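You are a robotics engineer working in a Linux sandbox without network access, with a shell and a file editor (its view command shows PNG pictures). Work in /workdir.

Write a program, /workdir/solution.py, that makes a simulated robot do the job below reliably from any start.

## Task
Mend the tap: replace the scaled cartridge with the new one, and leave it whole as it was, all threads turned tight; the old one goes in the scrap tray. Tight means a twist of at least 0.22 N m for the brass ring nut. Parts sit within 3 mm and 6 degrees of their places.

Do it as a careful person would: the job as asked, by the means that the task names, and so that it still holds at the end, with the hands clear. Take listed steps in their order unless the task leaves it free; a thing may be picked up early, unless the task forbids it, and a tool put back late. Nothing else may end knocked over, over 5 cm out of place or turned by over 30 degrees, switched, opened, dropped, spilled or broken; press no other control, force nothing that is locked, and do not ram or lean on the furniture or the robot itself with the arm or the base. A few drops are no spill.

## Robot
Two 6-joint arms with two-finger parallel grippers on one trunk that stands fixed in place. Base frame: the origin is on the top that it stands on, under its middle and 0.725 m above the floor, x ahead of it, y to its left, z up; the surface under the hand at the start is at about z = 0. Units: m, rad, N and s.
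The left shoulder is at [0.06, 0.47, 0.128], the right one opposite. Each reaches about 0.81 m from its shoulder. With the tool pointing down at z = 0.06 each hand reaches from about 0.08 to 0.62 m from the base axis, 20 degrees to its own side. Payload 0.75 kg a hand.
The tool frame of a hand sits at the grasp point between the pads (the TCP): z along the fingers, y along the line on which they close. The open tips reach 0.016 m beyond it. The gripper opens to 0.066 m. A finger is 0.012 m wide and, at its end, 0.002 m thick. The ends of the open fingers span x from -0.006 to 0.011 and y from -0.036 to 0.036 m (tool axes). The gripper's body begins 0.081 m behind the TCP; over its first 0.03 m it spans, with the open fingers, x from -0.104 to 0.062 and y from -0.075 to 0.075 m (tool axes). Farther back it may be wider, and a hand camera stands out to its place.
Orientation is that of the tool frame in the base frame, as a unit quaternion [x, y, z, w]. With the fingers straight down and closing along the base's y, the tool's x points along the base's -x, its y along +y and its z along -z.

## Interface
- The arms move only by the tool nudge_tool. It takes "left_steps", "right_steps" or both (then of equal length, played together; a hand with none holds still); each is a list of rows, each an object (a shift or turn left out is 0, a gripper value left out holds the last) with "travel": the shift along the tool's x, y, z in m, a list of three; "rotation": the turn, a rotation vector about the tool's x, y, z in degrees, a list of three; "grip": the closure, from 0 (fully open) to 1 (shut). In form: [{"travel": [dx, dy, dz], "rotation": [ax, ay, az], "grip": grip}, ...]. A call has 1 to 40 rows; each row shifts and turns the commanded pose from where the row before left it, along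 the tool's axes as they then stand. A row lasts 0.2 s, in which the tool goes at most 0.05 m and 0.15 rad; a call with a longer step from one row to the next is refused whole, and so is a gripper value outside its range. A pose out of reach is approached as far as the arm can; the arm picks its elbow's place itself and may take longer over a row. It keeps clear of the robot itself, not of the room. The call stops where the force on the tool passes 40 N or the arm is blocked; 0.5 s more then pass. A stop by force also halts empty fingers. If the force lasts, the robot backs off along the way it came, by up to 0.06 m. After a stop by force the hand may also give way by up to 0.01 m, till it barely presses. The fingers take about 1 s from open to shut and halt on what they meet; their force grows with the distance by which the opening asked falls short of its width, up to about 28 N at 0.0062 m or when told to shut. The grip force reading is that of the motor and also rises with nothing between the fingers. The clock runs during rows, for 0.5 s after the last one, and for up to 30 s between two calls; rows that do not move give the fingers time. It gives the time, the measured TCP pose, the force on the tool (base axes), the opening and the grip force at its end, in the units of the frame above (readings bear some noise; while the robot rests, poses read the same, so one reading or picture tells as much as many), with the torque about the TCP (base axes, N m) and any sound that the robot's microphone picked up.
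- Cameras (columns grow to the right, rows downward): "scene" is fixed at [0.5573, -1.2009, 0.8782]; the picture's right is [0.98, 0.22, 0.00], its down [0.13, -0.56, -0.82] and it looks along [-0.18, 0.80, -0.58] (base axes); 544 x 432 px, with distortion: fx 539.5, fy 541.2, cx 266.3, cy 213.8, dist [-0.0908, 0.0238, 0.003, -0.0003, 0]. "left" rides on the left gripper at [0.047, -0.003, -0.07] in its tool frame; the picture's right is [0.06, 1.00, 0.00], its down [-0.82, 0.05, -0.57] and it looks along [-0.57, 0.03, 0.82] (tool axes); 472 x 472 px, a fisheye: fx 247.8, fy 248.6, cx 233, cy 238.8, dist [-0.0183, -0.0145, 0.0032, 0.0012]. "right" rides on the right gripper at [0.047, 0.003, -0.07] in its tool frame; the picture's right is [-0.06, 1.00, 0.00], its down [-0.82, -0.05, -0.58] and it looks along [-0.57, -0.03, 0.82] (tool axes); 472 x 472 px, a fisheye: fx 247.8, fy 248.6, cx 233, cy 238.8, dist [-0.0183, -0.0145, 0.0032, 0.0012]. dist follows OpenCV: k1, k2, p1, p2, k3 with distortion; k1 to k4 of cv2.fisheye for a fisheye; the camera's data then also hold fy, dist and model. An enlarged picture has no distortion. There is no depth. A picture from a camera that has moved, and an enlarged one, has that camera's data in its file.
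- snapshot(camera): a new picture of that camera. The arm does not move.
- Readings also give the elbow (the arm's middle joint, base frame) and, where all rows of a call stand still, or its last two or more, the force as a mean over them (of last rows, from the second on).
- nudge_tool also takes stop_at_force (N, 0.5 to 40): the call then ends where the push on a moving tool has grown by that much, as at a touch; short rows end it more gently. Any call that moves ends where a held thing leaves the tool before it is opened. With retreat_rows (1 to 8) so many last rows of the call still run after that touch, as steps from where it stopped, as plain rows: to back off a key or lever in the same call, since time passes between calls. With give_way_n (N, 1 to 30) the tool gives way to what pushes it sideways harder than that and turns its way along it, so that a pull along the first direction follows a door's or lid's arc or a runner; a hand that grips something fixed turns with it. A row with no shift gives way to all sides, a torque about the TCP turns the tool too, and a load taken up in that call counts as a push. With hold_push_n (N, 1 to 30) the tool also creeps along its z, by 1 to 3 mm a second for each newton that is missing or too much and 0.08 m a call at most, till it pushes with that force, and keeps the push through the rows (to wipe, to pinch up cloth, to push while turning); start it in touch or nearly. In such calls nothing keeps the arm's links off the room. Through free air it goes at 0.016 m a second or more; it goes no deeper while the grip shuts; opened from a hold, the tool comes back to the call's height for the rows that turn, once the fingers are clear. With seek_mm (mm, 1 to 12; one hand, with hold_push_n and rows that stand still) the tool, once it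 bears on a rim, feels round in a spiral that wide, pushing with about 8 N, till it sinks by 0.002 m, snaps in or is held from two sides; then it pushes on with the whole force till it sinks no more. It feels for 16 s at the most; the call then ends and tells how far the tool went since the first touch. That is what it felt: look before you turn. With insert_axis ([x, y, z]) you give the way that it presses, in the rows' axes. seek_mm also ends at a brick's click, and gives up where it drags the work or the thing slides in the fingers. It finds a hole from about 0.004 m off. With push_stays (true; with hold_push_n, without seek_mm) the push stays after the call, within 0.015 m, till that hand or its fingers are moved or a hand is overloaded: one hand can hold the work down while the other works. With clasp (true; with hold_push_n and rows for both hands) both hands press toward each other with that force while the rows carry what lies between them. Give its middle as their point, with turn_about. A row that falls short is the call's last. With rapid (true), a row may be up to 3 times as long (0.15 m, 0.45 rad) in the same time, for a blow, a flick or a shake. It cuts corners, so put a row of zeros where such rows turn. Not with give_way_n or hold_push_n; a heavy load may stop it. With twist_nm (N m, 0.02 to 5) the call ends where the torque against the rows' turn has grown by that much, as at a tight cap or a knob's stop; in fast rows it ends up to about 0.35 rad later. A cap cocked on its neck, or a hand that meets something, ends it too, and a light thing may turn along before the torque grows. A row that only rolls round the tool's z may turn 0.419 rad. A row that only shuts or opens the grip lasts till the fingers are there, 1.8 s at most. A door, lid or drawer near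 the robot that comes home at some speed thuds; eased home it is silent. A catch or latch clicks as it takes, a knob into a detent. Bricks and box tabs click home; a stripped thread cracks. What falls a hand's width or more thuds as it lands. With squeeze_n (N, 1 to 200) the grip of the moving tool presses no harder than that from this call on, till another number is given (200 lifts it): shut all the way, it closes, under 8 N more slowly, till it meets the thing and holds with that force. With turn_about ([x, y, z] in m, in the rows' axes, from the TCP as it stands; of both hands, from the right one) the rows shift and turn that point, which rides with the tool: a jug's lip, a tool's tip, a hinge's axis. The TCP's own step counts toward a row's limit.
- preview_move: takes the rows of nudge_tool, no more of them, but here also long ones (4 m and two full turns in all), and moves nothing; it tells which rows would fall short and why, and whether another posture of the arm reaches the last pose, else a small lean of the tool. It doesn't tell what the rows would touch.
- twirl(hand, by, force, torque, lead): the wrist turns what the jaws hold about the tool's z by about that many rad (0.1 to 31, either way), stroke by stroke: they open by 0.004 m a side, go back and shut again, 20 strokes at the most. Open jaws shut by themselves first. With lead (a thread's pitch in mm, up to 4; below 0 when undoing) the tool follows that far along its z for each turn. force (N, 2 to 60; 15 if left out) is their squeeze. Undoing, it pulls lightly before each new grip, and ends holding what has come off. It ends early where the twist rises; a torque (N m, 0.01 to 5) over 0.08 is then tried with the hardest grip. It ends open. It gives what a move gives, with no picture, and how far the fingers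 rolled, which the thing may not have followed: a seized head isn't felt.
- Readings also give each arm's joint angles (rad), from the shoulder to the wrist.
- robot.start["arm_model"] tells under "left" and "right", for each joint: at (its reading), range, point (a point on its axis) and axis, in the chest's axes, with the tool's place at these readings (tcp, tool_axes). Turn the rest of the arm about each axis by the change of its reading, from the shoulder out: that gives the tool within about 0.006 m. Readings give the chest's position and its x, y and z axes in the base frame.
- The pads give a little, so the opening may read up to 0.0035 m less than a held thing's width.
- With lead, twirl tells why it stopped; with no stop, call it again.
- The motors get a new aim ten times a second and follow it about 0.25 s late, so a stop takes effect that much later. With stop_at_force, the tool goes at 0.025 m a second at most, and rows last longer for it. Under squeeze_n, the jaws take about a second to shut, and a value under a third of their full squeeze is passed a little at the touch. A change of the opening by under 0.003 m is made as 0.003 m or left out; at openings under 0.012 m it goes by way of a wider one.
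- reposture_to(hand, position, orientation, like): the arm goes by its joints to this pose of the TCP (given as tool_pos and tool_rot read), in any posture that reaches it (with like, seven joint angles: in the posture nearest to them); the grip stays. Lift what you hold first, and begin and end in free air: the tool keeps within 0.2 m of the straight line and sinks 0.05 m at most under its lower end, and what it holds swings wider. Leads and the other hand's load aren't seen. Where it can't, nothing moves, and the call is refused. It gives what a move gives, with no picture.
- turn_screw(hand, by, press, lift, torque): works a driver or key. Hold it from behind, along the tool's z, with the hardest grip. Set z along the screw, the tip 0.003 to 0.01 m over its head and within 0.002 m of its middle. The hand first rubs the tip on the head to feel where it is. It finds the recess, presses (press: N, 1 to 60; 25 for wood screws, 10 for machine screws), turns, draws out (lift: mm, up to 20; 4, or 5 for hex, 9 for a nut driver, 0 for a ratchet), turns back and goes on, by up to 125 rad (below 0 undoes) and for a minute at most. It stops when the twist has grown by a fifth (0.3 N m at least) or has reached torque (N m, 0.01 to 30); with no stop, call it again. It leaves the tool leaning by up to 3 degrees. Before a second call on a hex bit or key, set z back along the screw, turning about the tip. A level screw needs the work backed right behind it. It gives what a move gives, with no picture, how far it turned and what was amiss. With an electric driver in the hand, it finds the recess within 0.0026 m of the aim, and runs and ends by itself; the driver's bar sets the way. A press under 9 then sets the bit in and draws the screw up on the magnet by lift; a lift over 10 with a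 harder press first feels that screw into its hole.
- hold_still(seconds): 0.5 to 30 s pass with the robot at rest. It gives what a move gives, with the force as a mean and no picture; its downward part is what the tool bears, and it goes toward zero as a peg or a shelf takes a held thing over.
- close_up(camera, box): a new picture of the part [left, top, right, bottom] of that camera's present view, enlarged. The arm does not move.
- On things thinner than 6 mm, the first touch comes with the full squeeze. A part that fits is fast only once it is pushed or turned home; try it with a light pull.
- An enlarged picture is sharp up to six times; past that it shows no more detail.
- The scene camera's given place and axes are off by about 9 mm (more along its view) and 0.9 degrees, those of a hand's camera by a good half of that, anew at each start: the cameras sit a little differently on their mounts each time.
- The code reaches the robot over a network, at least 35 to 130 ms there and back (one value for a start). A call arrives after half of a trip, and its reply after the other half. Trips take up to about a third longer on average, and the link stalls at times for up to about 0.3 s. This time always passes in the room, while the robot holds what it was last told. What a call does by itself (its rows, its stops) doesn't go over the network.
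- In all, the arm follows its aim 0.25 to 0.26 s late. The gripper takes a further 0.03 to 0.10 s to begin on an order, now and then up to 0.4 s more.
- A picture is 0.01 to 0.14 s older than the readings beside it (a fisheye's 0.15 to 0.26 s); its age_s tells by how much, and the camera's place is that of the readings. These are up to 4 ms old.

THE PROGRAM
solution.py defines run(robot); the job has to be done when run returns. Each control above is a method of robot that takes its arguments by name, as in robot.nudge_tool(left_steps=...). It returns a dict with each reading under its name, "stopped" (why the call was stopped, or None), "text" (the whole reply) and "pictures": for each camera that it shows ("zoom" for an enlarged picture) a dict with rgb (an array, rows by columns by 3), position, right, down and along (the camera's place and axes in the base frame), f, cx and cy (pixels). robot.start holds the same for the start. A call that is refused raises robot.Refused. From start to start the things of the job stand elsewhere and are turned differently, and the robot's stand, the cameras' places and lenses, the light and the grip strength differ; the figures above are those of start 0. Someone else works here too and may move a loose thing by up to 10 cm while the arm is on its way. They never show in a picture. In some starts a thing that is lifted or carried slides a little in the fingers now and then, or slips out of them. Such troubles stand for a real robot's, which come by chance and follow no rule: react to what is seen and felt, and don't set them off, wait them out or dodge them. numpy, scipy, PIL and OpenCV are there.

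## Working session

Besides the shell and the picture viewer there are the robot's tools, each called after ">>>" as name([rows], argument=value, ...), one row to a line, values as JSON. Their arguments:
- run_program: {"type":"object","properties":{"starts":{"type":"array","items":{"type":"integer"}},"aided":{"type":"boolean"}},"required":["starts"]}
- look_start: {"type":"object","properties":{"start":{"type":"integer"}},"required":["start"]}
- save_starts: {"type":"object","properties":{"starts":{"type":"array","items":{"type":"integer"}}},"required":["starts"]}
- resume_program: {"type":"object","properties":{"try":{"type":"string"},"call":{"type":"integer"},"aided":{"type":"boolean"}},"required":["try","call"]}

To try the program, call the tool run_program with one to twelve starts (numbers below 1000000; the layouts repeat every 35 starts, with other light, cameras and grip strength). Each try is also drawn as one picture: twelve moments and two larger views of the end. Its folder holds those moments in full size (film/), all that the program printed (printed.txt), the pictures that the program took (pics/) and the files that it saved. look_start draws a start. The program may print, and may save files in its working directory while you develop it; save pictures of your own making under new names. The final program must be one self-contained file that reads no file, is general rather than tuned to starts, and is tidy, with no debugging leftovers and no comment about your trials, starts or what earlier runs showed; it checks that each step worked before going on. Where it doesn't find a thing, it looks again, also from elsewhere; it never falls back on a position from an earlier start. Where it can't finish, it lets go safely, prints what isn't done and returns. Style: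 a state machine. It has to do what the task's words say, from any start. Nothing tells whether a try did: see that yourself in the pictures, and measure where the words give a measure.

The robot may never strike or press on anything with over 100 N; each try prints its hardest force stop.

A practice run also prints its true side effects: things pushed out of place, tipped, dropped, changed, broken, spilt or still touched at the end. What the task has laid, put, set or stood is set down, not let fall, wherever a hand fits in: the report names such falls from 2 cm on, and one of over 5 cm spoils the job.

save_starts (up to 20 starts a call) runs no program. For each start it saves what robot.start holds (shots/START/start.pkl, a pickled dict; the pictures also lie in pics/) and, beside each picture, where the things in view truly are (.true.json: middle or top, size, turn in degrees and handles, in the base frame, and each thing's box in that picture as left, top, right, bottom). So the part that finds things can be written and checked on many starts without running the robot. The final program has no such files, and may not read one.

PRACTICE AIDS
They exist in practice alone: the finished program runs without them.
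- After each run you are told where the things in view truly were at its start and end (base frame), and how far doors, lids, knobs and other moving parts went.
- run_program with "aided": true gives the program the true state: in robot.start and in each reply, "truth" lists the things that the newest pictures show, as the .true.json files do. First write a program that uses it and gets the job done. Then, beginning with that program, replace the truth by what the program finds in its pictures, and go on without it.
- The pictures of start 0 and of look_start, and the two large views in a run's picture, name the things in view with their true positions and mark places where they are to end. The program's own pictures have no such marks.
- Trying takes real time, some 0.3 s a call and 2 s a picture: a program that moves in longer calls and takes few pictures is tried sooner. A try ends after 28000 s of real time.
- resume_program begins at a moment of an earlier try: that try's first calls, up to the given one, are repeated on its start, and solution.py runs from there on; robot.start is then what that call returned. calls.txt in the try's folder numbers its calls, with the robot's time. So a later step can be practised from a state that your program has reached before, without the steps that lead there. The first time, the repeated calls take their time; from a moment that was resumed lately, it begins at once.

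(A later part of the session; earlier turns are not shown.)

```bash
cd /workdir && tools/lc 028 28 285 380 | cut -c1-130; tools/tr 028 28 300 345 | head -50
```

```text
286 touch tip [41.7 -194.7 12.3] fz 13.64 
291 locate NUT [40.2 -195.5 12.3] 0.83 err [0.6 -1. 0.3] tilt 0/0 
294 tray [-129. 200.2] [1.5 -2.9] 
294 in_tray False 
344 STOP stopped in row 3: the force on the tool passed its limit at 40 N (the readings are from after the stop); the command
344 pull OLD False fz -23.1 side 34 
345 hand OLD [30.3 -0.4 59.7] d [4.6 -0.4 2.4] [-0. 5.5 0.] 0.62 0.0108 err [0.8 -0. -1.1] tilt 6/2 
347 TROUBLE the OLD did not come off gap 0.0108 
355 tray [-128.9 201.4] [1.5 -3.3] 
355 in_tray False 
377 TROUBLE the fingers did not get the OLD gap 0.0329 
300 descen/steer 1.6 -2.5 176.4 F 7 1 3 tz0 r2 g65.9
301 descen/steer 1.9 -3.1 171.6 F 4 -1 3 tz10 r2 g65.9
302 descen/steer 2.4 -3.7 167.1 F 1 -1 4 tz6 r2 g65.9
303 descen/steer 2.6 -3.0 159.5 F -0 -1 3 tz9 r2 g65.9
304 descen/steer 1.9 -1.5 157.0 F 1 -1 4 tz8 r3 g65.9
305 descen/steer 2.1 -0.6 153.2 F 1 -1 3 tz-8 r3 g65.9
306 descen/steer 2.3 -0.2 148.6 F 1 -1 4 tz1 r3 g65.9
307 descen/steer 2.5 0.1 142.4 F 1 -1 4 tz5 r3 g65.9
308 descen/steer 2.6 0.2 138.4 F 1 -1 3 tz9 r3 g65.9
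309 descen/steer 2.6 0.0 136.5 F 2 -1 4 tz6 r3 g65.9
310 descen/steer 2.7 0.2 135.0 F 1 -1 4 tz6 r3 g65.9
311 descen/steer 2.3 -0.0 133.4 F 1 -1 3 tz5 r3 g65.9
312 descen/steer 2.1 0.8 129.7 F 0 -1 3 tz0 r3 g65.9
313 close_/open_t 1.9 -0.3 129.5 F -0 -0 2 tz-5 r3 g10.8
314 pull/steer 1.9 -0.3 129.5 F -2 -0 -1 tz-1 r3 g10.8
315 pull/steer 1.7 -0.3 129.5 F 1 -1 -5 tz3 r3 g10.8
316 pull/steer 0.7 0.1 129.4 F 1 -0 -7 tz-3 r3 g10.8
317 pull/steer 0.7 0.0 129.5 F 3 -0 -6 tz-9 r2 g10.8
318 pull/steer 0.7 0.1 129.5 F 2 -0 -10 tz-3 r2 g10.8
319 pull/steer 0.4 -0.0 129.7 F -4 -1 -10 tz14 r2 g10.8
320 pull/steer 0.5 0.1 129.7 F -5 -1 -14 tz11 r3 g10.8
321 pull/steer 0.5 -0.0 129.6 F -7 -0 -12 tz11 r3 g10.8
322 pull/steer 0.5 0.0 129.6 F -5 -1 -14 tz12 r3 g10.8
323 pull/steer 0.5 -0.0 129.7 F -9 -0 -17 tz11 r3 g10.8
324 pull/steer 0.5 -0.1 129.8 F -12 -1 -17 tz7 r3 g10.8
325 pull/steer 1.8 -0.1 132.7 F -8 0 -17 tz-13 r2 g10.8
326 pull/steer 1.8 -0.1 132.7 F -4 -0 -17 tz0 r2 g10.8
327 pull/steer 2.5 -0.2 135.3 F -9 -0 -19 tz-4 r2 g10.8
328 pull/steer 2.9 -0.1 136.1 F -5 -0 -18 tz-7 r2 g10.8
329 pull/steer 2.9 -0.1 136.1 F -1 0 -19 tz-7 r2 g10.8
330 pull/steer 3.0 -0.2 136.3 F 1 -0 -18 tz-7 r2 g10.8
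331 pull/steer 3.0 0.0 137.9 F 2 -1 -22 tz12 r2 g10.8
332 pull/steer 3.6 -0.3 138.4 F 11 -1 -15 tz8 r3 g10.8
333 pull/steer 0.8 -0.1 140.0 F 10 -1 -22 tz11 r3 g10.8
334 pull/steer 4.9 0.5 142.3 F 16 -0 -14 tz-8 r2 g10.8
335 pull/steer 0.3 0.3 144.2 F 14 -1 -22 tz6 r2 g10.8
336 pull/steer 6.1 0.1 146.8 F 23 0 -14 tz6 r2 g10.8
337 pull/steer 0.6 0.3 148.5 F 18 -1 -22 tz5 r2 g10.8
338 pull/steer 5.4 -0.3 150.9 F 23 -0 -16 tz8 r2 g10.8
339 pull/steer 2.9 0.1 151.5 F 23 -0 -22 tz0 r2 g10.8
340 pull/steer 3.4 -0.1 151.7 F 30 0 -17 tz-6 r2 g10.8
341 pull/steer 1.2 0.0 152.2 F 31 -0 -21 tz2 r2 g10.8
342 pull/steer 1.2 -0.0 152.2 F 33 -0 -18 tz9 r2 g10.8
343 pull/steer 1.2 0.1 152.2 F 31 -0 -23 tz6 r2 g10.8
344 pull/steer 3.2 0.0 153.3 F 33 -0 -21 tz-2 r2 g10.8
345 close_up
```

```bash
cd /workdir && wc -l src/*.py
```

```text
  284 src/p1_base.py
  263 src/p2_arm.py
  153 src/p3_parts.py
  446 src/p4_scene.py
  487 src/p5_job.py
 1633 total
```

```bash
cd /workdir && cat src/p1_base.py src/p2_arm.py
```

```text
"""Mend a mixer tap: swap its scaled cartridge for the new one.

The right hand does the work, guided by its own camera. The blue plate under the tap is the
landmark: it gives the work frame (origin on the tap's axis, z up from the table, the spout
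toward -x) and, seen from several sides, the errors of the arm's joints and camera mount.
"""
from collections import Counter
from contextlib import suppress
from dataclasses import dataclass
from itertools import cycle, islice, product

import cv2
import numpy as np
from numpy.linalg import inv, norm
from scipy.ndimage import gaussian_filter1d
from scipy.spatial import cKDTree
from scipy.spatial.transform import Rotation

JOINTS = [0, 1, 3, 4, 5, 6]                       # the readings that belong to real joints
STIFFNESS = np.array([43, 265, 227, 78, 37, 10])  # of the joints, N m per rad
REACH = 0.585                                     # from the shoulder to the wrist, with a margin
ROLL = 2.9                                        # the wrist's roll to either side, with a margin
PAD = np.array([0.0025, 0.0, 0.008])              # where the pads hold best, in the tool frame
TIP = np.array([0.003, 0.0, 0.0155])              # the ends of the fingers, in the tool frame
OPEN = 0.066                                      # the widest opening of the fingers
LEANS = np.arange(0.0, 0.91, 0.15)                # with which the fingers may take a part
SKEW = 0.7                                        # fingers that lean far point this much aside, to keep the wrist bent
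DRAG = 3.0                                        # what friction adds to the upward force on the way down
TOUCH = 4.0                                       # the force, beyond friction, that counts as a touch
ORIGIN = np.zeros(3)
UP = np.array([0.0, 0.0, 1.0])

BOARD = 0.012                                     # height of the board's top
TRAVEL = 0.205                                    # height at which the hand and its load clear the tap
PLATE_HALF = np.array([0.06, 0.07, 0.01435])
PLATE_MIDDLE = np.array([0.0, 0.0, 0.02765])
PLATE_TOP = PLATE_MIDDLE[2] + PLATE_HALF[2]
DOTS = np.array([[-0.008, -0.005, 0.024], [-0.008, 0.005, 0.024]])   # blue and red, on the lever
TRAY_HALF = np.array([0.05, 0.065])
TRAY_FLOOR = 0.016
NUT_HOME = 0.099                                  # height of the nut's foot when it is tight
PITCH = 0.0015
STROKE = np.radians(300)                          # a whole number of the nut's flats
TIGHT = 0.22                                      # the least twist that counts as tight, N m
ATTEMPTS = 6                                      # at each step of the job
LOOKOUTS = [(0.9, 0.34), (0.4, 0.28), (1.2, 0.38), (0.7, 0.24), (-0.1, 0.28)]   # bearing and distance from the shoulder
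CALIBRATION_VIEWS = [                             # the wrist's roll, the tool's place and its lean
    (0.0, [0, 0, 0.25], (0, 0)), (0.0, [-0.04, 0.07, 0.22], (-0.25, 0)), (0.0, [-0.04, -0.07, 0.22], (0.25, 0)),
    (0.0, [0.06, 0, 0.22], (0, 0.3)), (0.0, [-0.07, 0, 0.22], (0, -0.2)),
    *[(roll, [0, 0, 0.195], (0, 0)) for roll in (0.0, 1.2, 2.4, -1.2, -2.4)]]


class Trouble(Exception):
    """A step did not work."""


# ---------------------------------------------------------------- geometry

def pose(rotation=np.eye(3), place=ORIGIN):
    matrix = np.eye(4)
    matrix[:3, :3], matrix[:3, 3] = rotation, place
    return matrix


def apply(frame, points):
    return np.asarray(points) @ frame[:3, :3].T + frame[:3, 3]


def unit(vectors):
    return vectors / np.maximum(norm(vectors, axis=-1, keepdims=True), 1e-12)


def about(vector):
    return Rotation.from_rotvec(vector).as_matrix()


def rotvec(rotation):
    return Rotation.from_matrix(rotation).as_rotvec()


def tidy(rotation):
    return Rotation.from_matrix(rotation).as_matrix()


def turned(yaw):
    return about([0.0, 0.0, yaw])


def motion(six):
    """The frame given by a shift and a rotation vector."""
    return pose(about(six[3:]), six[:3])


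def heading(vector):
    return np.arctan2(vector[1], vector[0])


def wrap(angle):
    return (angle + np.pi) % (2 * np.pi) - np.pi


def down(yaw, lean=0.0):
    """The tool pointing down, its camera looking toward the yaw, its fingers leaning that way too."""
    return turned(yaw) @ about([0.0, -lean, 0.0]) @ np.diag([-1.0, 1.0, -1.0])


def yaw_of(frame):
    """The yaw of an upright part, or of the tool as down() takes it."""
    return wrap(heading(frame[:, 1]) - np.pi / 2)


def raised(frame, rise):
    return pose(place=rise * UP) @ frame


def at_height(frame, height):
    return raised(frame, height - frame[2, 3])


def lean_of(tool):
    """The tool's lean, as down() takes it."""
    return np.arctan2(-tool[2, 0], -tool[2, 2])


def upright(frame):
    return frame[2, 2] > 0.95


def behind(solids, eye, points):
    """Which points upright cylinders about the z axis hide from the eye."""
    way = points - eye
    hidden = np.zeros(points.shape[:-1], bool)
    nearest = -(way[..., :2] @ eye[:2]) / np.maximum((way[..., :2] ** 2).sum(-1), 1e-12)
    for radius, bottom, top in solids:
        ends = np.clip([(z - eye[2]) / (way[..., 2] + 1e-12) for z in (bottom, top)], 0, 1)
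        share = np.clip(nearest, ends.min(0), ends.max(0))
        hidden |= (ends.min(0) < ends.max(0)) & (norm(eye[:2] + share[..., None] * way[..., :2], axis=-1) < radius)
    return hidden


def solve(residuals, start, scale, spread, rounds=3):
    """Robust least squares; spread is how far from zero each unknown is expected to lie."""
    x = np.array(start, float)
    for _ in range(rounds):
        r = residuals(x)
        slopes = np.transpose([(residuals(x + 1e-6 * e) - r) / 1e-6 for e in np.eye(len(x))])
        weights = 1 / (1 + (r / scale) ** 2) ** 2 / scale ** 2
        curvature = slopes.T @ (slopes * weights[:, None]) + np.diag(1 / np.square(spread))
        x -= np.linalg.solve(curvature, slopes.T @ (weights * r) + x / np.square(spread))
    return x


# ---------------------------------------------------------------- pictures

class View:
    """A picture of the hand camera, plain (a fisheye's) or enlarged, with the poses of camera and hand."""

    def __init__(self, picture, arm):
        self.rgb = picture["rgb"].astype(np.float32)
        self.focal = np.array([picture["f"], picture.get("fy", picture["f"])])
        self.centre = np.array([picture["cx"], picture["cy"]])
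        self.bend = picture["dist"] if picture.get("model") == "fisheye" else None
        self.q, self.gap, self.tool = arm.q, arm.gap, arm.tool()
        self.pose = self.tool @ arm.mount
        self.part, self.grasp = arm.part, arm.grasp

    def scale(self, point):
        """Pixels to the metre at this point."""
        return self.focal[0] / norm(point - self.pose[:3, 3])

    def stretch(self, angle):
        return 1 + sum(k * angle ** (2 * i + 2) for i, k in enumerate(self.bend))

    def project(self, points, camera=None):
        points = apply(inv(self.pose if camera is None else camera), points)
        if self.bend is None:
            flat = points[..., :2] / np.maximum(points[..., 2:], 1e-4)
        else:
            angle = np.arctan2(norm(points[..., :2], axis=-1, keepdims=True), points[..., 2:])
            flat = unit(points[..., :2]) * angle * self.stretch(angle)
        return flat * self.focal + self.centre

    def rays(self, pixels):
        flat = (np.asarray(pixels, float) - self.centre) / self.focal
        if self.bend is None:
            local = unit(np.concatenate([flat, np.ones_like(flat[..., :1])], -1))
        else:
            angle = radius = norm(flat, axis=-1, keepdims=True)
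            for _ in range(8):
                angle = radius / self.stretch(angle)
            local = np.concatenate([unit(flat) * np.sin(angle), np.cos(angle)], -1)
        return local @ self.pose[:3, :3].T

    def inside(self, pixels, margin=4):
        size = np.array(self.rgb.shape[1::-1])
        within = ((pixels > margin) & (pixels < size - 1 - margin)).all(-1)
        if self.bend is not None:
            within &= norm((pixels - self.centre) / self.focal, axis=-1) < 0.98
        return within

    def shows(self, points):
        """Which points lie in the picture and are not hidden by the fingers."""
        shown = self.inside(self.project(points))
        eye = apply(inv(self.tool), self.pose[:3, 3])
        way = apply(inv(self.tool), points) - eye
        for back in (-0.001, 0.001, 0.004, 0.008, 0.013, 0.019, 0.026, 0.034, 0.043, 0.053, 0.064, 0.076):
            share = (TIP[2] - back - eye[2]) / np.maximum(way[..., 2], 1e-6)
            ahead = eye[0] + share * way[..., 0] - TIP[0]
            aside = np.abs(eye[1] + share * way[..., 1]) - self.gap / 2
            shown &= ((share > 1) | (np.abs(ahead) > 0.007 + 0.33 * back)
                      | (aside < -0.0015) | (aside > 0.004 + 0.3 * back))
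        return shown

    def shows_beyond(self, points):
        """The same, for points that the part in the hand may hide as well."""
        if self.part is None:
            return self.shows(points)
        local = inv(self.tool @ self.grasp)
        solids = [(radius + 0.004, bottom - 0.004, top) for radius, bottom, top in self.part.solids]
        return self.shows(points) & ~behind(solids, apply(local, self.pose[:3, 3]), apply(local, points))

    def sample(self, pixels, image=None):
        columns, rows = np.moveaxis(pixels.astype(np.float32), -1, 0)
        image = self.rgb if image is None else image
        return cv2.remap(image, columns, rows, cv2.INTER_LINEAR, borderMode=cv2.BORDER_REPLICATE)

    def normals(self, points, outward, along):
        """The pixels of points on edges, and the edges' outward normals in the picture."""
        pixels = self.project(points)
        normals = unit(self.project(points + 1e-4 * along) - pixels)[:, ::-1] * [1, -1]
        away = ((self.project(points + 1e-4 * outward) - pixels) * normals).sum(1)
        return pixels, normals * np.where(away < 0, -1, 1)[:, None]

    def profiles(self, pixels, normals, reach):
        """The colours across edges: offsets in pixels, and a row of colours for each edge point."""
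        offsets = np.arange(-reach, reach + 0.1, 0.5)
        lines = pixels[:, None] + offsets[:, None] * normals[:, None]
        sideways = (normals[:, ::-1] * [1, -1])[:, None]
        return offsets, sum(self.sample(lines + k * sideways) for k in (-1, 0, 1)) / 3


class Map:
    """What a view shows on a square piece of a plane, which is the xy plane of a frame."""

    def __init__(self, view, frame, half, cell):
        steps = np.arange(-round(half / cell), round(half / cell) + 1) * cell
        self.cell = cell
        self.points = apply(frame, np.dstack([*np.meshgrid(steps, steps), np.zeros((len(steps),) * 2)]))
        self.rgb = view.sample(view.project(self.points))
        self.seen = view.shows_beyond(self.points)


def peaks(offsets, values):
    """Where along the offsets each row of values is highest."""
    best, rows = np.clip(values.argmax(1), 1, len(offsets) - 2), np.arange(len(values))
    before, top, after = (values[rows, best + k] for k in (-1, 0, 1))
    between = np.clip(0.5 * (before - after) / np.minimum(before - 2 * top + after, -1e-9), -1, 1)
    return offsets[best] + between * (offsets[1] - offsets[0])


def summits(values, count, apart):
    """The cells of the highest peaks of a map that lie some cells apart."""
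    values, found = values.astype(np.float32), []
    for _ in range(count):
        cell = np.unravel_index(values.argmax(), values.shape)
        found.append(cell)
        cv2.circle(values, (int(cell[1]), int(cell[0])), int(apart), -1e9, -1)
    return found


def blur(values, cells):
    return cv2.GaussianBlur(values.astype(np.float32), (0, 0), cells)


def ratio(rgb, top, bottom):
    return np.log((rgb[..., top] + 8) / (rgb[..., bottom] + 8))


def blueness(rgb):
    return ratio(rgb, 2, 0)


def redness(rgb):
    return ratio(rgb, 0, 1)


# ---------------------------------------------------------------- arm

class Chain:
    """Kinematics of one arm, as its motors tell them."""

    def __init__(self, model, chest):
        self.zero = np.array(model["at"])[JOINTS]
        self.points = np.array(model["point"])[JOINTS] + chest
        self.axes = unit(np.array(model["axis"])[JOINTS])
        self.home = pose(tidy(np.transpose(model["tool_axes"])), model["tcp"] + chest)

    def forward(self, q):
        """The tool's pose at these joint angles, and its Jacobian."""
        link, axes, points = np.eye(4), [], []
        turns = Rotation.from_rotvec(self.axes * (q - self.zero)[:, None]).as_matrix()
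        for turn, point, axis in zip(turns, self.points, self.axes):
            axes.append(link[:3, :3] @ axis)
            points.append(apply(link, point))
            link = link @ pose(turn, point - turn @ point)
        tool = link @ self.home
        return tool, np.c_[np.cross(axes, tool[:3, 3] - points), axes].T

    def inverse(self, goal, q):
        """The joint angles, near q, that put the tool at the goal."""
        for _ in range(40):
            tool, jacobian = self.forward(q)
            error = np.r_[goal[:3, 3] - tool[:3, 3], rotvec(goal[:3, :3] @ tool[:3, :3].T)]
            if np.abs(error).max() < 1e-6:
                return q
            step = np.linalg.solve(jacobian.T @ jacobian + 1e-8 * np.eye(6), jacobian.T @ error)
            q = q + step * min(1.0, 0.4 / np.abs(step).max())
        raise Trouble("a pose is out of reach")


class Arm:
    """One arm with its hand camera. Its poses are the readings, corrected by what calibration found."""

    def __init__(self, robot, side):
        start = robot.start
        self.robot, self.side = robot, side
        self.chain = Chain(start["arm_model"][side], np.round(start["chest position"], 3))
        self.shoulder = self.chain.points[1]
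        self.wrist = apply(inv(self.chain.home), self.chain.points[4])
        self.told_mount = inv(self.chain.home) @ told_pose(start["pictures"][side])
        self.correct(np.zeros(12))
        self.part = None                 # what the fingers hold
        self.grasp = None                # its pose in the tool frame
        self.snapped = False             # whether a part was heard to snap in
        self.strain = 0.0                # the upward force whose bending of the arm is being offset
        self.waist_stuck = False
        self.read(start)
        self.lens = View(start["pictures"][side], self)

    # --- the model

    def correct(self, errors):
        """Take on errors of the base's height, of the joints after the waist and of the camera's mount."""
        self.lift, self.offsets = errors[0], np.r_[0.0, errors[1:6]]
        self.mount = motion(errors[6:]) @ self.told_mount

    def read(self, reply):
        q = np.array(reply[self.side + "_joint angles"])[JOINTS]
        tool, jacobian = self.chain.forward(q)
        rounding, levers = reply[self.side + "_tool_pos"] - tool[:3, 3], jacobian[:3]
        self.q = q + levers.T @ np.linalg.solve(levers @ levers.T + 0.01 * np.eye(3), rounding)
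        self.borne = reply.get(self.side + "_mean force", reply[self.side + "_ft_force"])[2]
        self.twist = reply[self.side + "_ft_torque"][2]
        self.gap = reply[self.side + "_finger_gap"]
        self.stopped = reply["stopped"]
        self.snapped |= "snap" in str(reply.get("heard"))

    def tool(self, q=None):
        return raised(self.chain.forward((self.q if q is None else q) + self.offsets)[0], self.lift)

    def height(self):
        return self.tool()[2, 3]

    def bearing(self, place):
        """The tool's yaw over this place with the wrist in the middle of its roll."""
        return heading(place[:2] - self.shoulder[:2])

    def roll(self, goal):
        return wrap(self.bearing(goal[:, 3]) - yaw_of(goal))

    def joints(self, goal, near=None):
        if near is None:
            near = np.array([self.bearing(goal[:, 3]), 0.3, 1.4, 0.0, 1.4, self.roll(goal)])
        return self.chain.inverse(raised(goal, -self.lift), near + self.offsets) - self.offsets

    def bending(self, newtons):
        """How an upward force bends the joints, and how that shifts and turns the tool."""
        jacobian = self.chain.forward(self.q)[1]
        angles = newtons * jacobian[2] / STIFFNESS
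        return angles, jacobian[:3] @ angles, jacobian[3:] @ angles

    def reaches(self, goal):
        return norm(apply(goal, self.wrist) - self.shoulder) < REACH

    def suits(self, goal):
        """Whether the arm can work at the goal: within its reach and its roll, and with its wrist bent."""
        if self.reaches(raised(goal, 0.04)):
            with suppress(Trouble):
                q = self.joints(goal)
                return abs(q[5]) < ROLL and q[4] > 0.3
        return False

    def within_reach(self, goal):
        """The goal, drawn level toward the shoulder as far as is needed to reach it."""
        for _ in range(100):
            if self.reaches(goal):
                break
            goal = pose(place=turned(self.bearing(goal[:, 3])) @ [-0.004, 0, 0]) @ goal
        return goal

    # --- pictures

    def view(self, picture):
        self.q = self.chain.inverse(told_pose(picture) @ inv(self.told_mount), self.q)
        return View(picture, self)

    def snapshot(self):
        return self.view(self.robot.snapshot(camera=self.side)["pictures"][self.side])

    def close_up(self, middle, half):
        """An enlarged view of a box with these half sides."""
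        corners = middle + np.multiply(half, [[x, y, z] for x in (-1, 1) for y in (-1, 1) for z in (-1, 1)])
        pixels = self.lens.project(corners, self.tool() @ self.mount)
        size = np.array(self.lens.rgb.shape[1::-1])
        low = np.clip(pixels.min(0), 50, size - 90)
        high = np.clip(pixels.max(0), low + 40, size - 50)
        box = [int(edge) for edge in (*low, *high)]
        return self.view(self.robot.close_up(camera=self.side, box=box)["pictures"]["zoom"])

    # --- moves; the joints are soft, so each one shifts the command by what the measured pose lacks

    def nudge(self, rows, **options):
        for first in range(0, len(rows), 40):
            self.read(self.robot.nudge_tool(**{self.side + "_steps": rows[first:first + 40]}, **options))
            if self.stopped:
                return

    def open_to(self, gap):
        self.nudge([{"grip": float(np.clip(1 - gap / OPEN, 0, 1))}])

    def follow(self, path):
        rows, before = [], self.chain.forward(self.q)[0]
        for q in path:
            after = self.chain.forward(q)[0]
            step, before = inv(before) @ after, after
            rows.append(row(step[:3, 3], rotvec(step[:3, :3])))
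        self.nudge(rows + [row()] * 2)
        self.strain = 0.0

    def move(self, goal, step=0.025):
        """Take the tool in a straight line to the goal. It comes to rest some millimetres off."""
        last, here = self.joints(goal), self.tool()
        way = goal[:3, 3] - here[:3, 3]
        turn = np.abs(last - self.q)[[0, 3, 5]].sum() + norm(goal[:3, 2] - here[:3, 2])
        count = int(max(norm(way) / step, turn / 0.12)) + 1
        path = []
        for share in np.arange(1, count + 1) / count:
            q = self.q + share * (last - self.q)
            path.append(self.joints(pose(self.tool(q)[:3, :3], here[:3, 3] + share * way), q))
        self.follow(path)
        if self.stopped:
            raise Trouble(self.stopped)

    def travel(self, goal):
        """Go to the goal, or as near as the arm reaches, high enough on the way to clear everything."""
        here, goal = self.tool(), self.within_reach(goal)
        if norm(goal[:2, 3] - here[:2, 3]) > 0.03 or norm(goal[:3, :3] - here[:3, :3]) > 0.3:
            if here[2, 3] < TRAVEL - 0.02:
                self.move(self.within_reach(at_height(here, TRAVEL + 0.01)))
            if goal[2, 3] < TRAVEL:
                self.move(self.within_reach(at_height(goal, TRAVEL)))
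        self.move(goal)

    def miss(self, goal, tip):
        """How far, along the level, a point of the tool frame is from where the goal would put it."""
        return (apply(goal, tip) - apply(self.tool(), tip)) * [1, 1, 0]

    def steer(self, goal, rise, tip=PAD, gain=0.6):
        """One short step up or down that also brings the tip nearer to its vertical at the goal.

        A push or pull bends the arm sideways too, which would jam a part in its seat; that is offset."""
        here, miss, waist = self.tool(), self.miss(goal, tip), self.q[0]
        across = turned(self.bearing(here[:, 3]))[:, 1]
        if self.waist_stuck and abs(miss @ across) > 0.0004:
            miss += 0.0007 * np.sign(miss @ across) * across
        shift = np.clip(gain * miss, -0.004, 0.004) + rise * UP
        lean = rotvec(here[:3, :3].T @ goal[:3, :3])
        lean = np.clip(gain * (lean - np.clip(lean, -0.004, 0.004)), -0.02, 0.02)
        strain = self.borne - np.clip(self.borne, -2 * DRAG, 2 * DRAG)
        _, bent, tipped = self.bending(strain - self.strain)
        shift = (shift - bent * [1, 1, 0]) @ here[:3, :3] - np.cross(lean, tip)
        self.nudge([row(shift, lean - tipped @ here[:3, :3])] + [row()] * 3)
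        self.strain = 0.0 if self.stopped else strain
        self.waist_stuck = abs(self.q[0] - waist) < 0.0005

    def descend(self, goal, tip=PAD, limit=TOUCH, fine=0.002, coarse=0.008, gain=0.6):
        """Come down to the goal in ever shorter steps. False if something bears the tool before that."""
        for _ in range(60):
            left = self.height() - goal[2, 3]
            if left < 0.4 * fine:
                return True
            self.steer(goal, -np.clip(left / 3, fine, coarse), tip, gain)
            if self.borne > DRAG + limit or self.stopped:
                break
        return False

    def trim(self, goal, tip=PAD, within=0.001):
        """Steer sideways until the tip is on its vertical, without letting the arm sink."""
        for _ in range(8):
            if norm(self.miss(goal, tip)) < within:
                return
            self.steer(goal, np.clip(0.5 * (goal[2, 3] - self.height()), 0.0, 0.002), tip)

    def pull(self, rise, limit):
        """Draw the tool straight up by this much. False if it is held back."""
        goal = raised(self.tool(), rise)
        for _ in range(40):
            if self.height() > goal[2, 3]:
                return True
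            self.steer(goal, 0.003, gain=0.4)
            if self.borne < -limit or self.stopped:
                break
        return False

    def push_more(self, newtons):
        """Wind the joints up so that the tool presses straight down this much harder."""
        self.follow([self.q - self.bending(newtons)[0]])

    def ease(self):
        """Take the push or pull off the tool."""
        for _ in range(12):
            if not -3 * DRAG < self.borne < DRAG + 2:
                self.steer(self.tool(), np.clip((self.borne - DRAG) / 3000, -0.004, 0.004), gain=0.0)

    def seek(self):
        """Let a part that bears on a rim feel its way in."""
        self.nudge([row()] * 10, hold_push_n=8, seek_mm=4, insert_axis=(-self.tool()[2, :3]).tolist())

    def spin(self, angle, step, pitch=0.0, **options):
        """Roll the tool about its own axis, following a thread of this pitch."""
        count = int(abs(angle) / step) + 1
        self.nudge([row(pitch * angle / count / (2 * np.pi) * UP, angle / count * UP)] * count, **options)

    def mean_twist(self):
        readings = [self.twist]
        for _ in range(3):
            self.read(self.robot.hold_still(seconds=0.5))
            readings.append(self.twist)
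        return np.mean(readings)


def row(travel=ORIGIN, rotation=ORIGIN):
    return {"travel": travel.tolist(), "rotation": np.degrees(rotation).tolist()}


def told_pose(picture):
    return pose(tidy(np.c_[picture["right"], picture["down"], picture["along"]]), picture["position"])
```

```bash
cd /workdir && cat src/p3_parts.py
```

```text
# ---------------------------------------------------------------- the parts and their outlines

@dataclass(eq=False)
class Part:
    """A round part. Its frame lies in the middle of its foot, z up; the lever's handle is toward -x."""
    name: str
    solids: tuple        # cylinders that hide what is behind them: radius, bottom, top
    rings: tuple         # round edges: radius, height, fillet
    width: float         # the opening of the fingers that hold it
    hold: float          # the height on it at which the pads take it
    seat: float          # the height of its foot in the tap
    rim: float           # the height of its foot where it may first catch on the way in
    push: float          # the force with which it is lowered into its place
    tints: tuple         # between these lies its blueness, taken from that of the board
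    tilts: tuple = ()    # at which it may lie after a fall: on the level, then in the mouth of the tap

    @property
    def radius(self):
        return self.solids[0][0]

    @property
    def height(self):
        return self.solids[-1][2]

    def middle(self, frame):
        return apply(frame, self.height / 2 * UP)


BRASS = -0.9             # brass is less blue than this
CARTRIDGE = dict(solids=((0.0175, 0.0, 0.035), (0.011, 0.035, 0.042), (0.0058, 0.042, 0.063)),
                 rings=((0.0173, 0.0, 0), (0.0174, 0.035, 0), (0.0112, 0.036, 0), (0.0056, 0.0627, 0)),
                 width=0.0107, hold=0.0555, seat=0.074, rim=0.107, push=14, tilts=(np.pi / 2, 1.3, 1.0, 0.7, 0.4))
OLD = Part("scaled cartridge", tints=(-1.3, -0.2), **CARTRIDGE)
NEW = Part("new cartridge", tints=(0.6, 9), **CARTRIDGE)
NUT = Part("brass ring nut", ((0.0245, 0.0, 0.014),), ((0.024, 0.0, 0), (0.0243, 0.0137, 0), (0.0114, 0.0135, 0)),
           width=0.048, hold=0.011, seat=0.1035, rim=0.108, push=5, tints=(-9, BRASS))
DOME = Part("chrome dome", ((0.028, 0.0, 0.016), (0.022, 0.016, 0.023)),
            ((0.028, 0.0, 0), (0.028, 0.0235, 0.0072), (0.012, 0.0235, 0)),
            width=0.0542, hold=0.0105, seat=0.097, rim=0.114, push=6, tints=(-0.5, 0.4))
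LEVER = Part("tap lever", ((0.021, 0.0, 0.024),), ((0.021, 0.024, 0.002), (0.0192, 0.024, 0)),
             width=0.0412, hold=0.012, seat=0.121, rim=0.137, push=6, tints=(-0.5, 0.4))
HANDLE = np.array([[-0.022, -0.009, 0.022], [-0.075, -0.009, 0.022], [-0.075, 0.009, 0.022], [-0.022, 0.009, 0.022]])


def toppled(part, yaw, tilt=np.pi / 2):
    """The pose of a cartridge whose body lies on the origin, its foot toward the yaw and its x down."""
    rotation = turned(yaw + np.pi) @ about([0.0, tilt, 0.0])
    return pose(rotation, part.radius * (UP - rotation[:, 2]))


def circle(radius, spacing=0.0015):
    """Outward and tangent directions round a level circle."""
    angles = np.linspace(0, 2 * np.pi, int(2 * np.pi * radius / spacing) + 12, endpoint=False)
    outward = np.c_[np.cos(angles), np.sin(angles), 0 * angles]
    return outward, np.cross(UP, outward)


def segment(first, last, outward, spacing=0.0015):
    """Points along a straight edge, with their outward and tangent directions."""
    points = np.linspace(first, last, int(norm(last - first) / spacing) + 3)[1:-1]
    return points, np.broadcast_to(outward, points.shape), np.broadcast_to(unit(last - first), points.shape)


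def outline(part, view, frame):
    """The part's edges that the view can show: points, outward and tangent directions, in the part's frame."""
    eye, edges = apply(inv(frame), view.pose[:3, 3]), []
    for radius, height, fillet in part.rings:
        outward, along = circle(radius)
        points = (radius - fillet) * outward + (height - fillet) * UP
        if fillet:
            side = unit(np.cross(points - eye, along))
            side *= np.sign(side[:, 2:])
            rounded = (side * outward).sum(1) > 0
            points, outward, along = (points + fillet * side)[rounded], side[rounded], along[rounded]
        edges.append((points, outward, along))
    for radius, bottom, top in part.solids[:1 if part is DOME else None]:
        if norm(eye[:2]) > radius:
            for sign in (-1, 1):
                side = turned(heading(eye) + sign * np.arccos(radius / norm(eye[:2])))[:, 0]
                edges.append(segment(radius * side + bottom * UP, radius * side + top * UP, side))
    if part is LEVER:
        outward, along = circle(0.003)
        edges += [(dot + 0.003 * outward, outward, along) for dot in DOTS]
    points, outward, along = (np.vstack(column) for column in zip(*edges))
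    cores = [(radius - 0.0007, bottom + 0.0005, top - 0.002) for radius, bottom, top in part.solids]
    shown = ~behind(cores, eye, points) & view.shows(apply(frame, points))
    return points[shown], outward[shown], along[shown]


def in_picture(view, frame, points, outward, along):
    return view.normals(apply(frame, points), outward @ frame[:3, :3].T, along @ frame[:3, :3].T)


def likeliest(part, view, frames, grain):
    """Of these poses, about a grain apart, the one that lays the part's outline on the most edges."""
    middle = frames[len(frames) // 2]
    points, outward, along = outline(part, view, middle)
    if len(points) < 20:
        return middle
    normals = in_picture(view, middle, points, outward, along)[1]
    soft = max(0.45 * grain * view.scale(middle[:3, 3]), 1.0)
    shades = blur(np.log(view.rgb + 30), soft)
    pixels = view.project(np.array([apply(frame, points) for frame in frames]))
    steps = view.sample(pixels + soft * normals, shades) - view.sample(pixels - soft * normals, shades)
    return frames[np.tanh(norm(steps, axis=-1) / 0.2).mean(1).argmax()]


def refine(part, view, frame, axes, spread):
    """Pull the part's pose onto the edges near its outline. It may move in the given axes by about the spread.

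    Gives the pose and the share of the outline that then lies on an edge."""
    scale, share = view.scale(frame[:3, 3]), 0.0
    for reach in (0.002, 0.0012, 0.0008):
        points, outward, along = outline(part, view, frame)
        if len(points) < 20:
            return frame, 0.0
        pixels, normals = in_picture(view, frame, points, outward, along)
        span = max(reach * scale, 2.0)
        offsets, colours = view.profiles(pixels, normals, round(span) + 4)
        steps = norm(gaussian_filter1d(np.log(colours + 30), 2.0, axis=1, order=1, mode="nearest"), axis=-1)
        crests = (steps > np.roll(steps, 1, 1)) & (steps >= np.roll(steps, -1, 1)) & (np.abs(offsets) <= span)
        merit = crests * (steps > 0.012) * np.tanh(steps / 0.08) * (1.5 - (offsets / span) ** 2)
        found = merit.max(1) > 0
        marks, normals = (pixels + offsets[merit.argmax(1), None] * normals)[found], normals[found]
        local = apply(inv(axes) @ frame, points[found])

        def misses(x):
            return ((view.project(apply(axes @ motion(x), local)) - marks) * normals).sum(1) / scale

        x = solve(misses, np.zeros(6), 0.6 * reach, spread)
        frame = axes @ motion(x) @ inv(axes) @ frame
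        share = (np.abs(misses(x)) < 0.0005).sum() / len(points)
    return frame, share


def surface(solids):
    return np.vstack([radius * circle(radius, 0.02)[0] + z * UP for radius, *ends in solids for z in ends])


def bulk(part):
    """Points that mark out the room that the part takes."""
    return np.vstack([surface(part.solids)] + [HANDLE, (HANDLE[:-1] + HANDLE[1:]) / 2] * (part is LEVER))


def clearance(tool, gap, points):
    """About how far the nearest of these points is from the fingers and the gripper's body."""
    x, y, z = apply(inv(tool), points).T
    back = TIP[2] - z
    fingers = np.max([np.abs(x - TIP[0]) - 0.008 - 0.33 * back, np.abs(y) - gap / 2 - 0.003 - 0.35 * back, -back], 0)
    body = np.max([x - 0.065, -0.105 - x, np.abs(y) - 0.075, z + 0.07], 0)
    return np.minimum(fingers, body).min()
```

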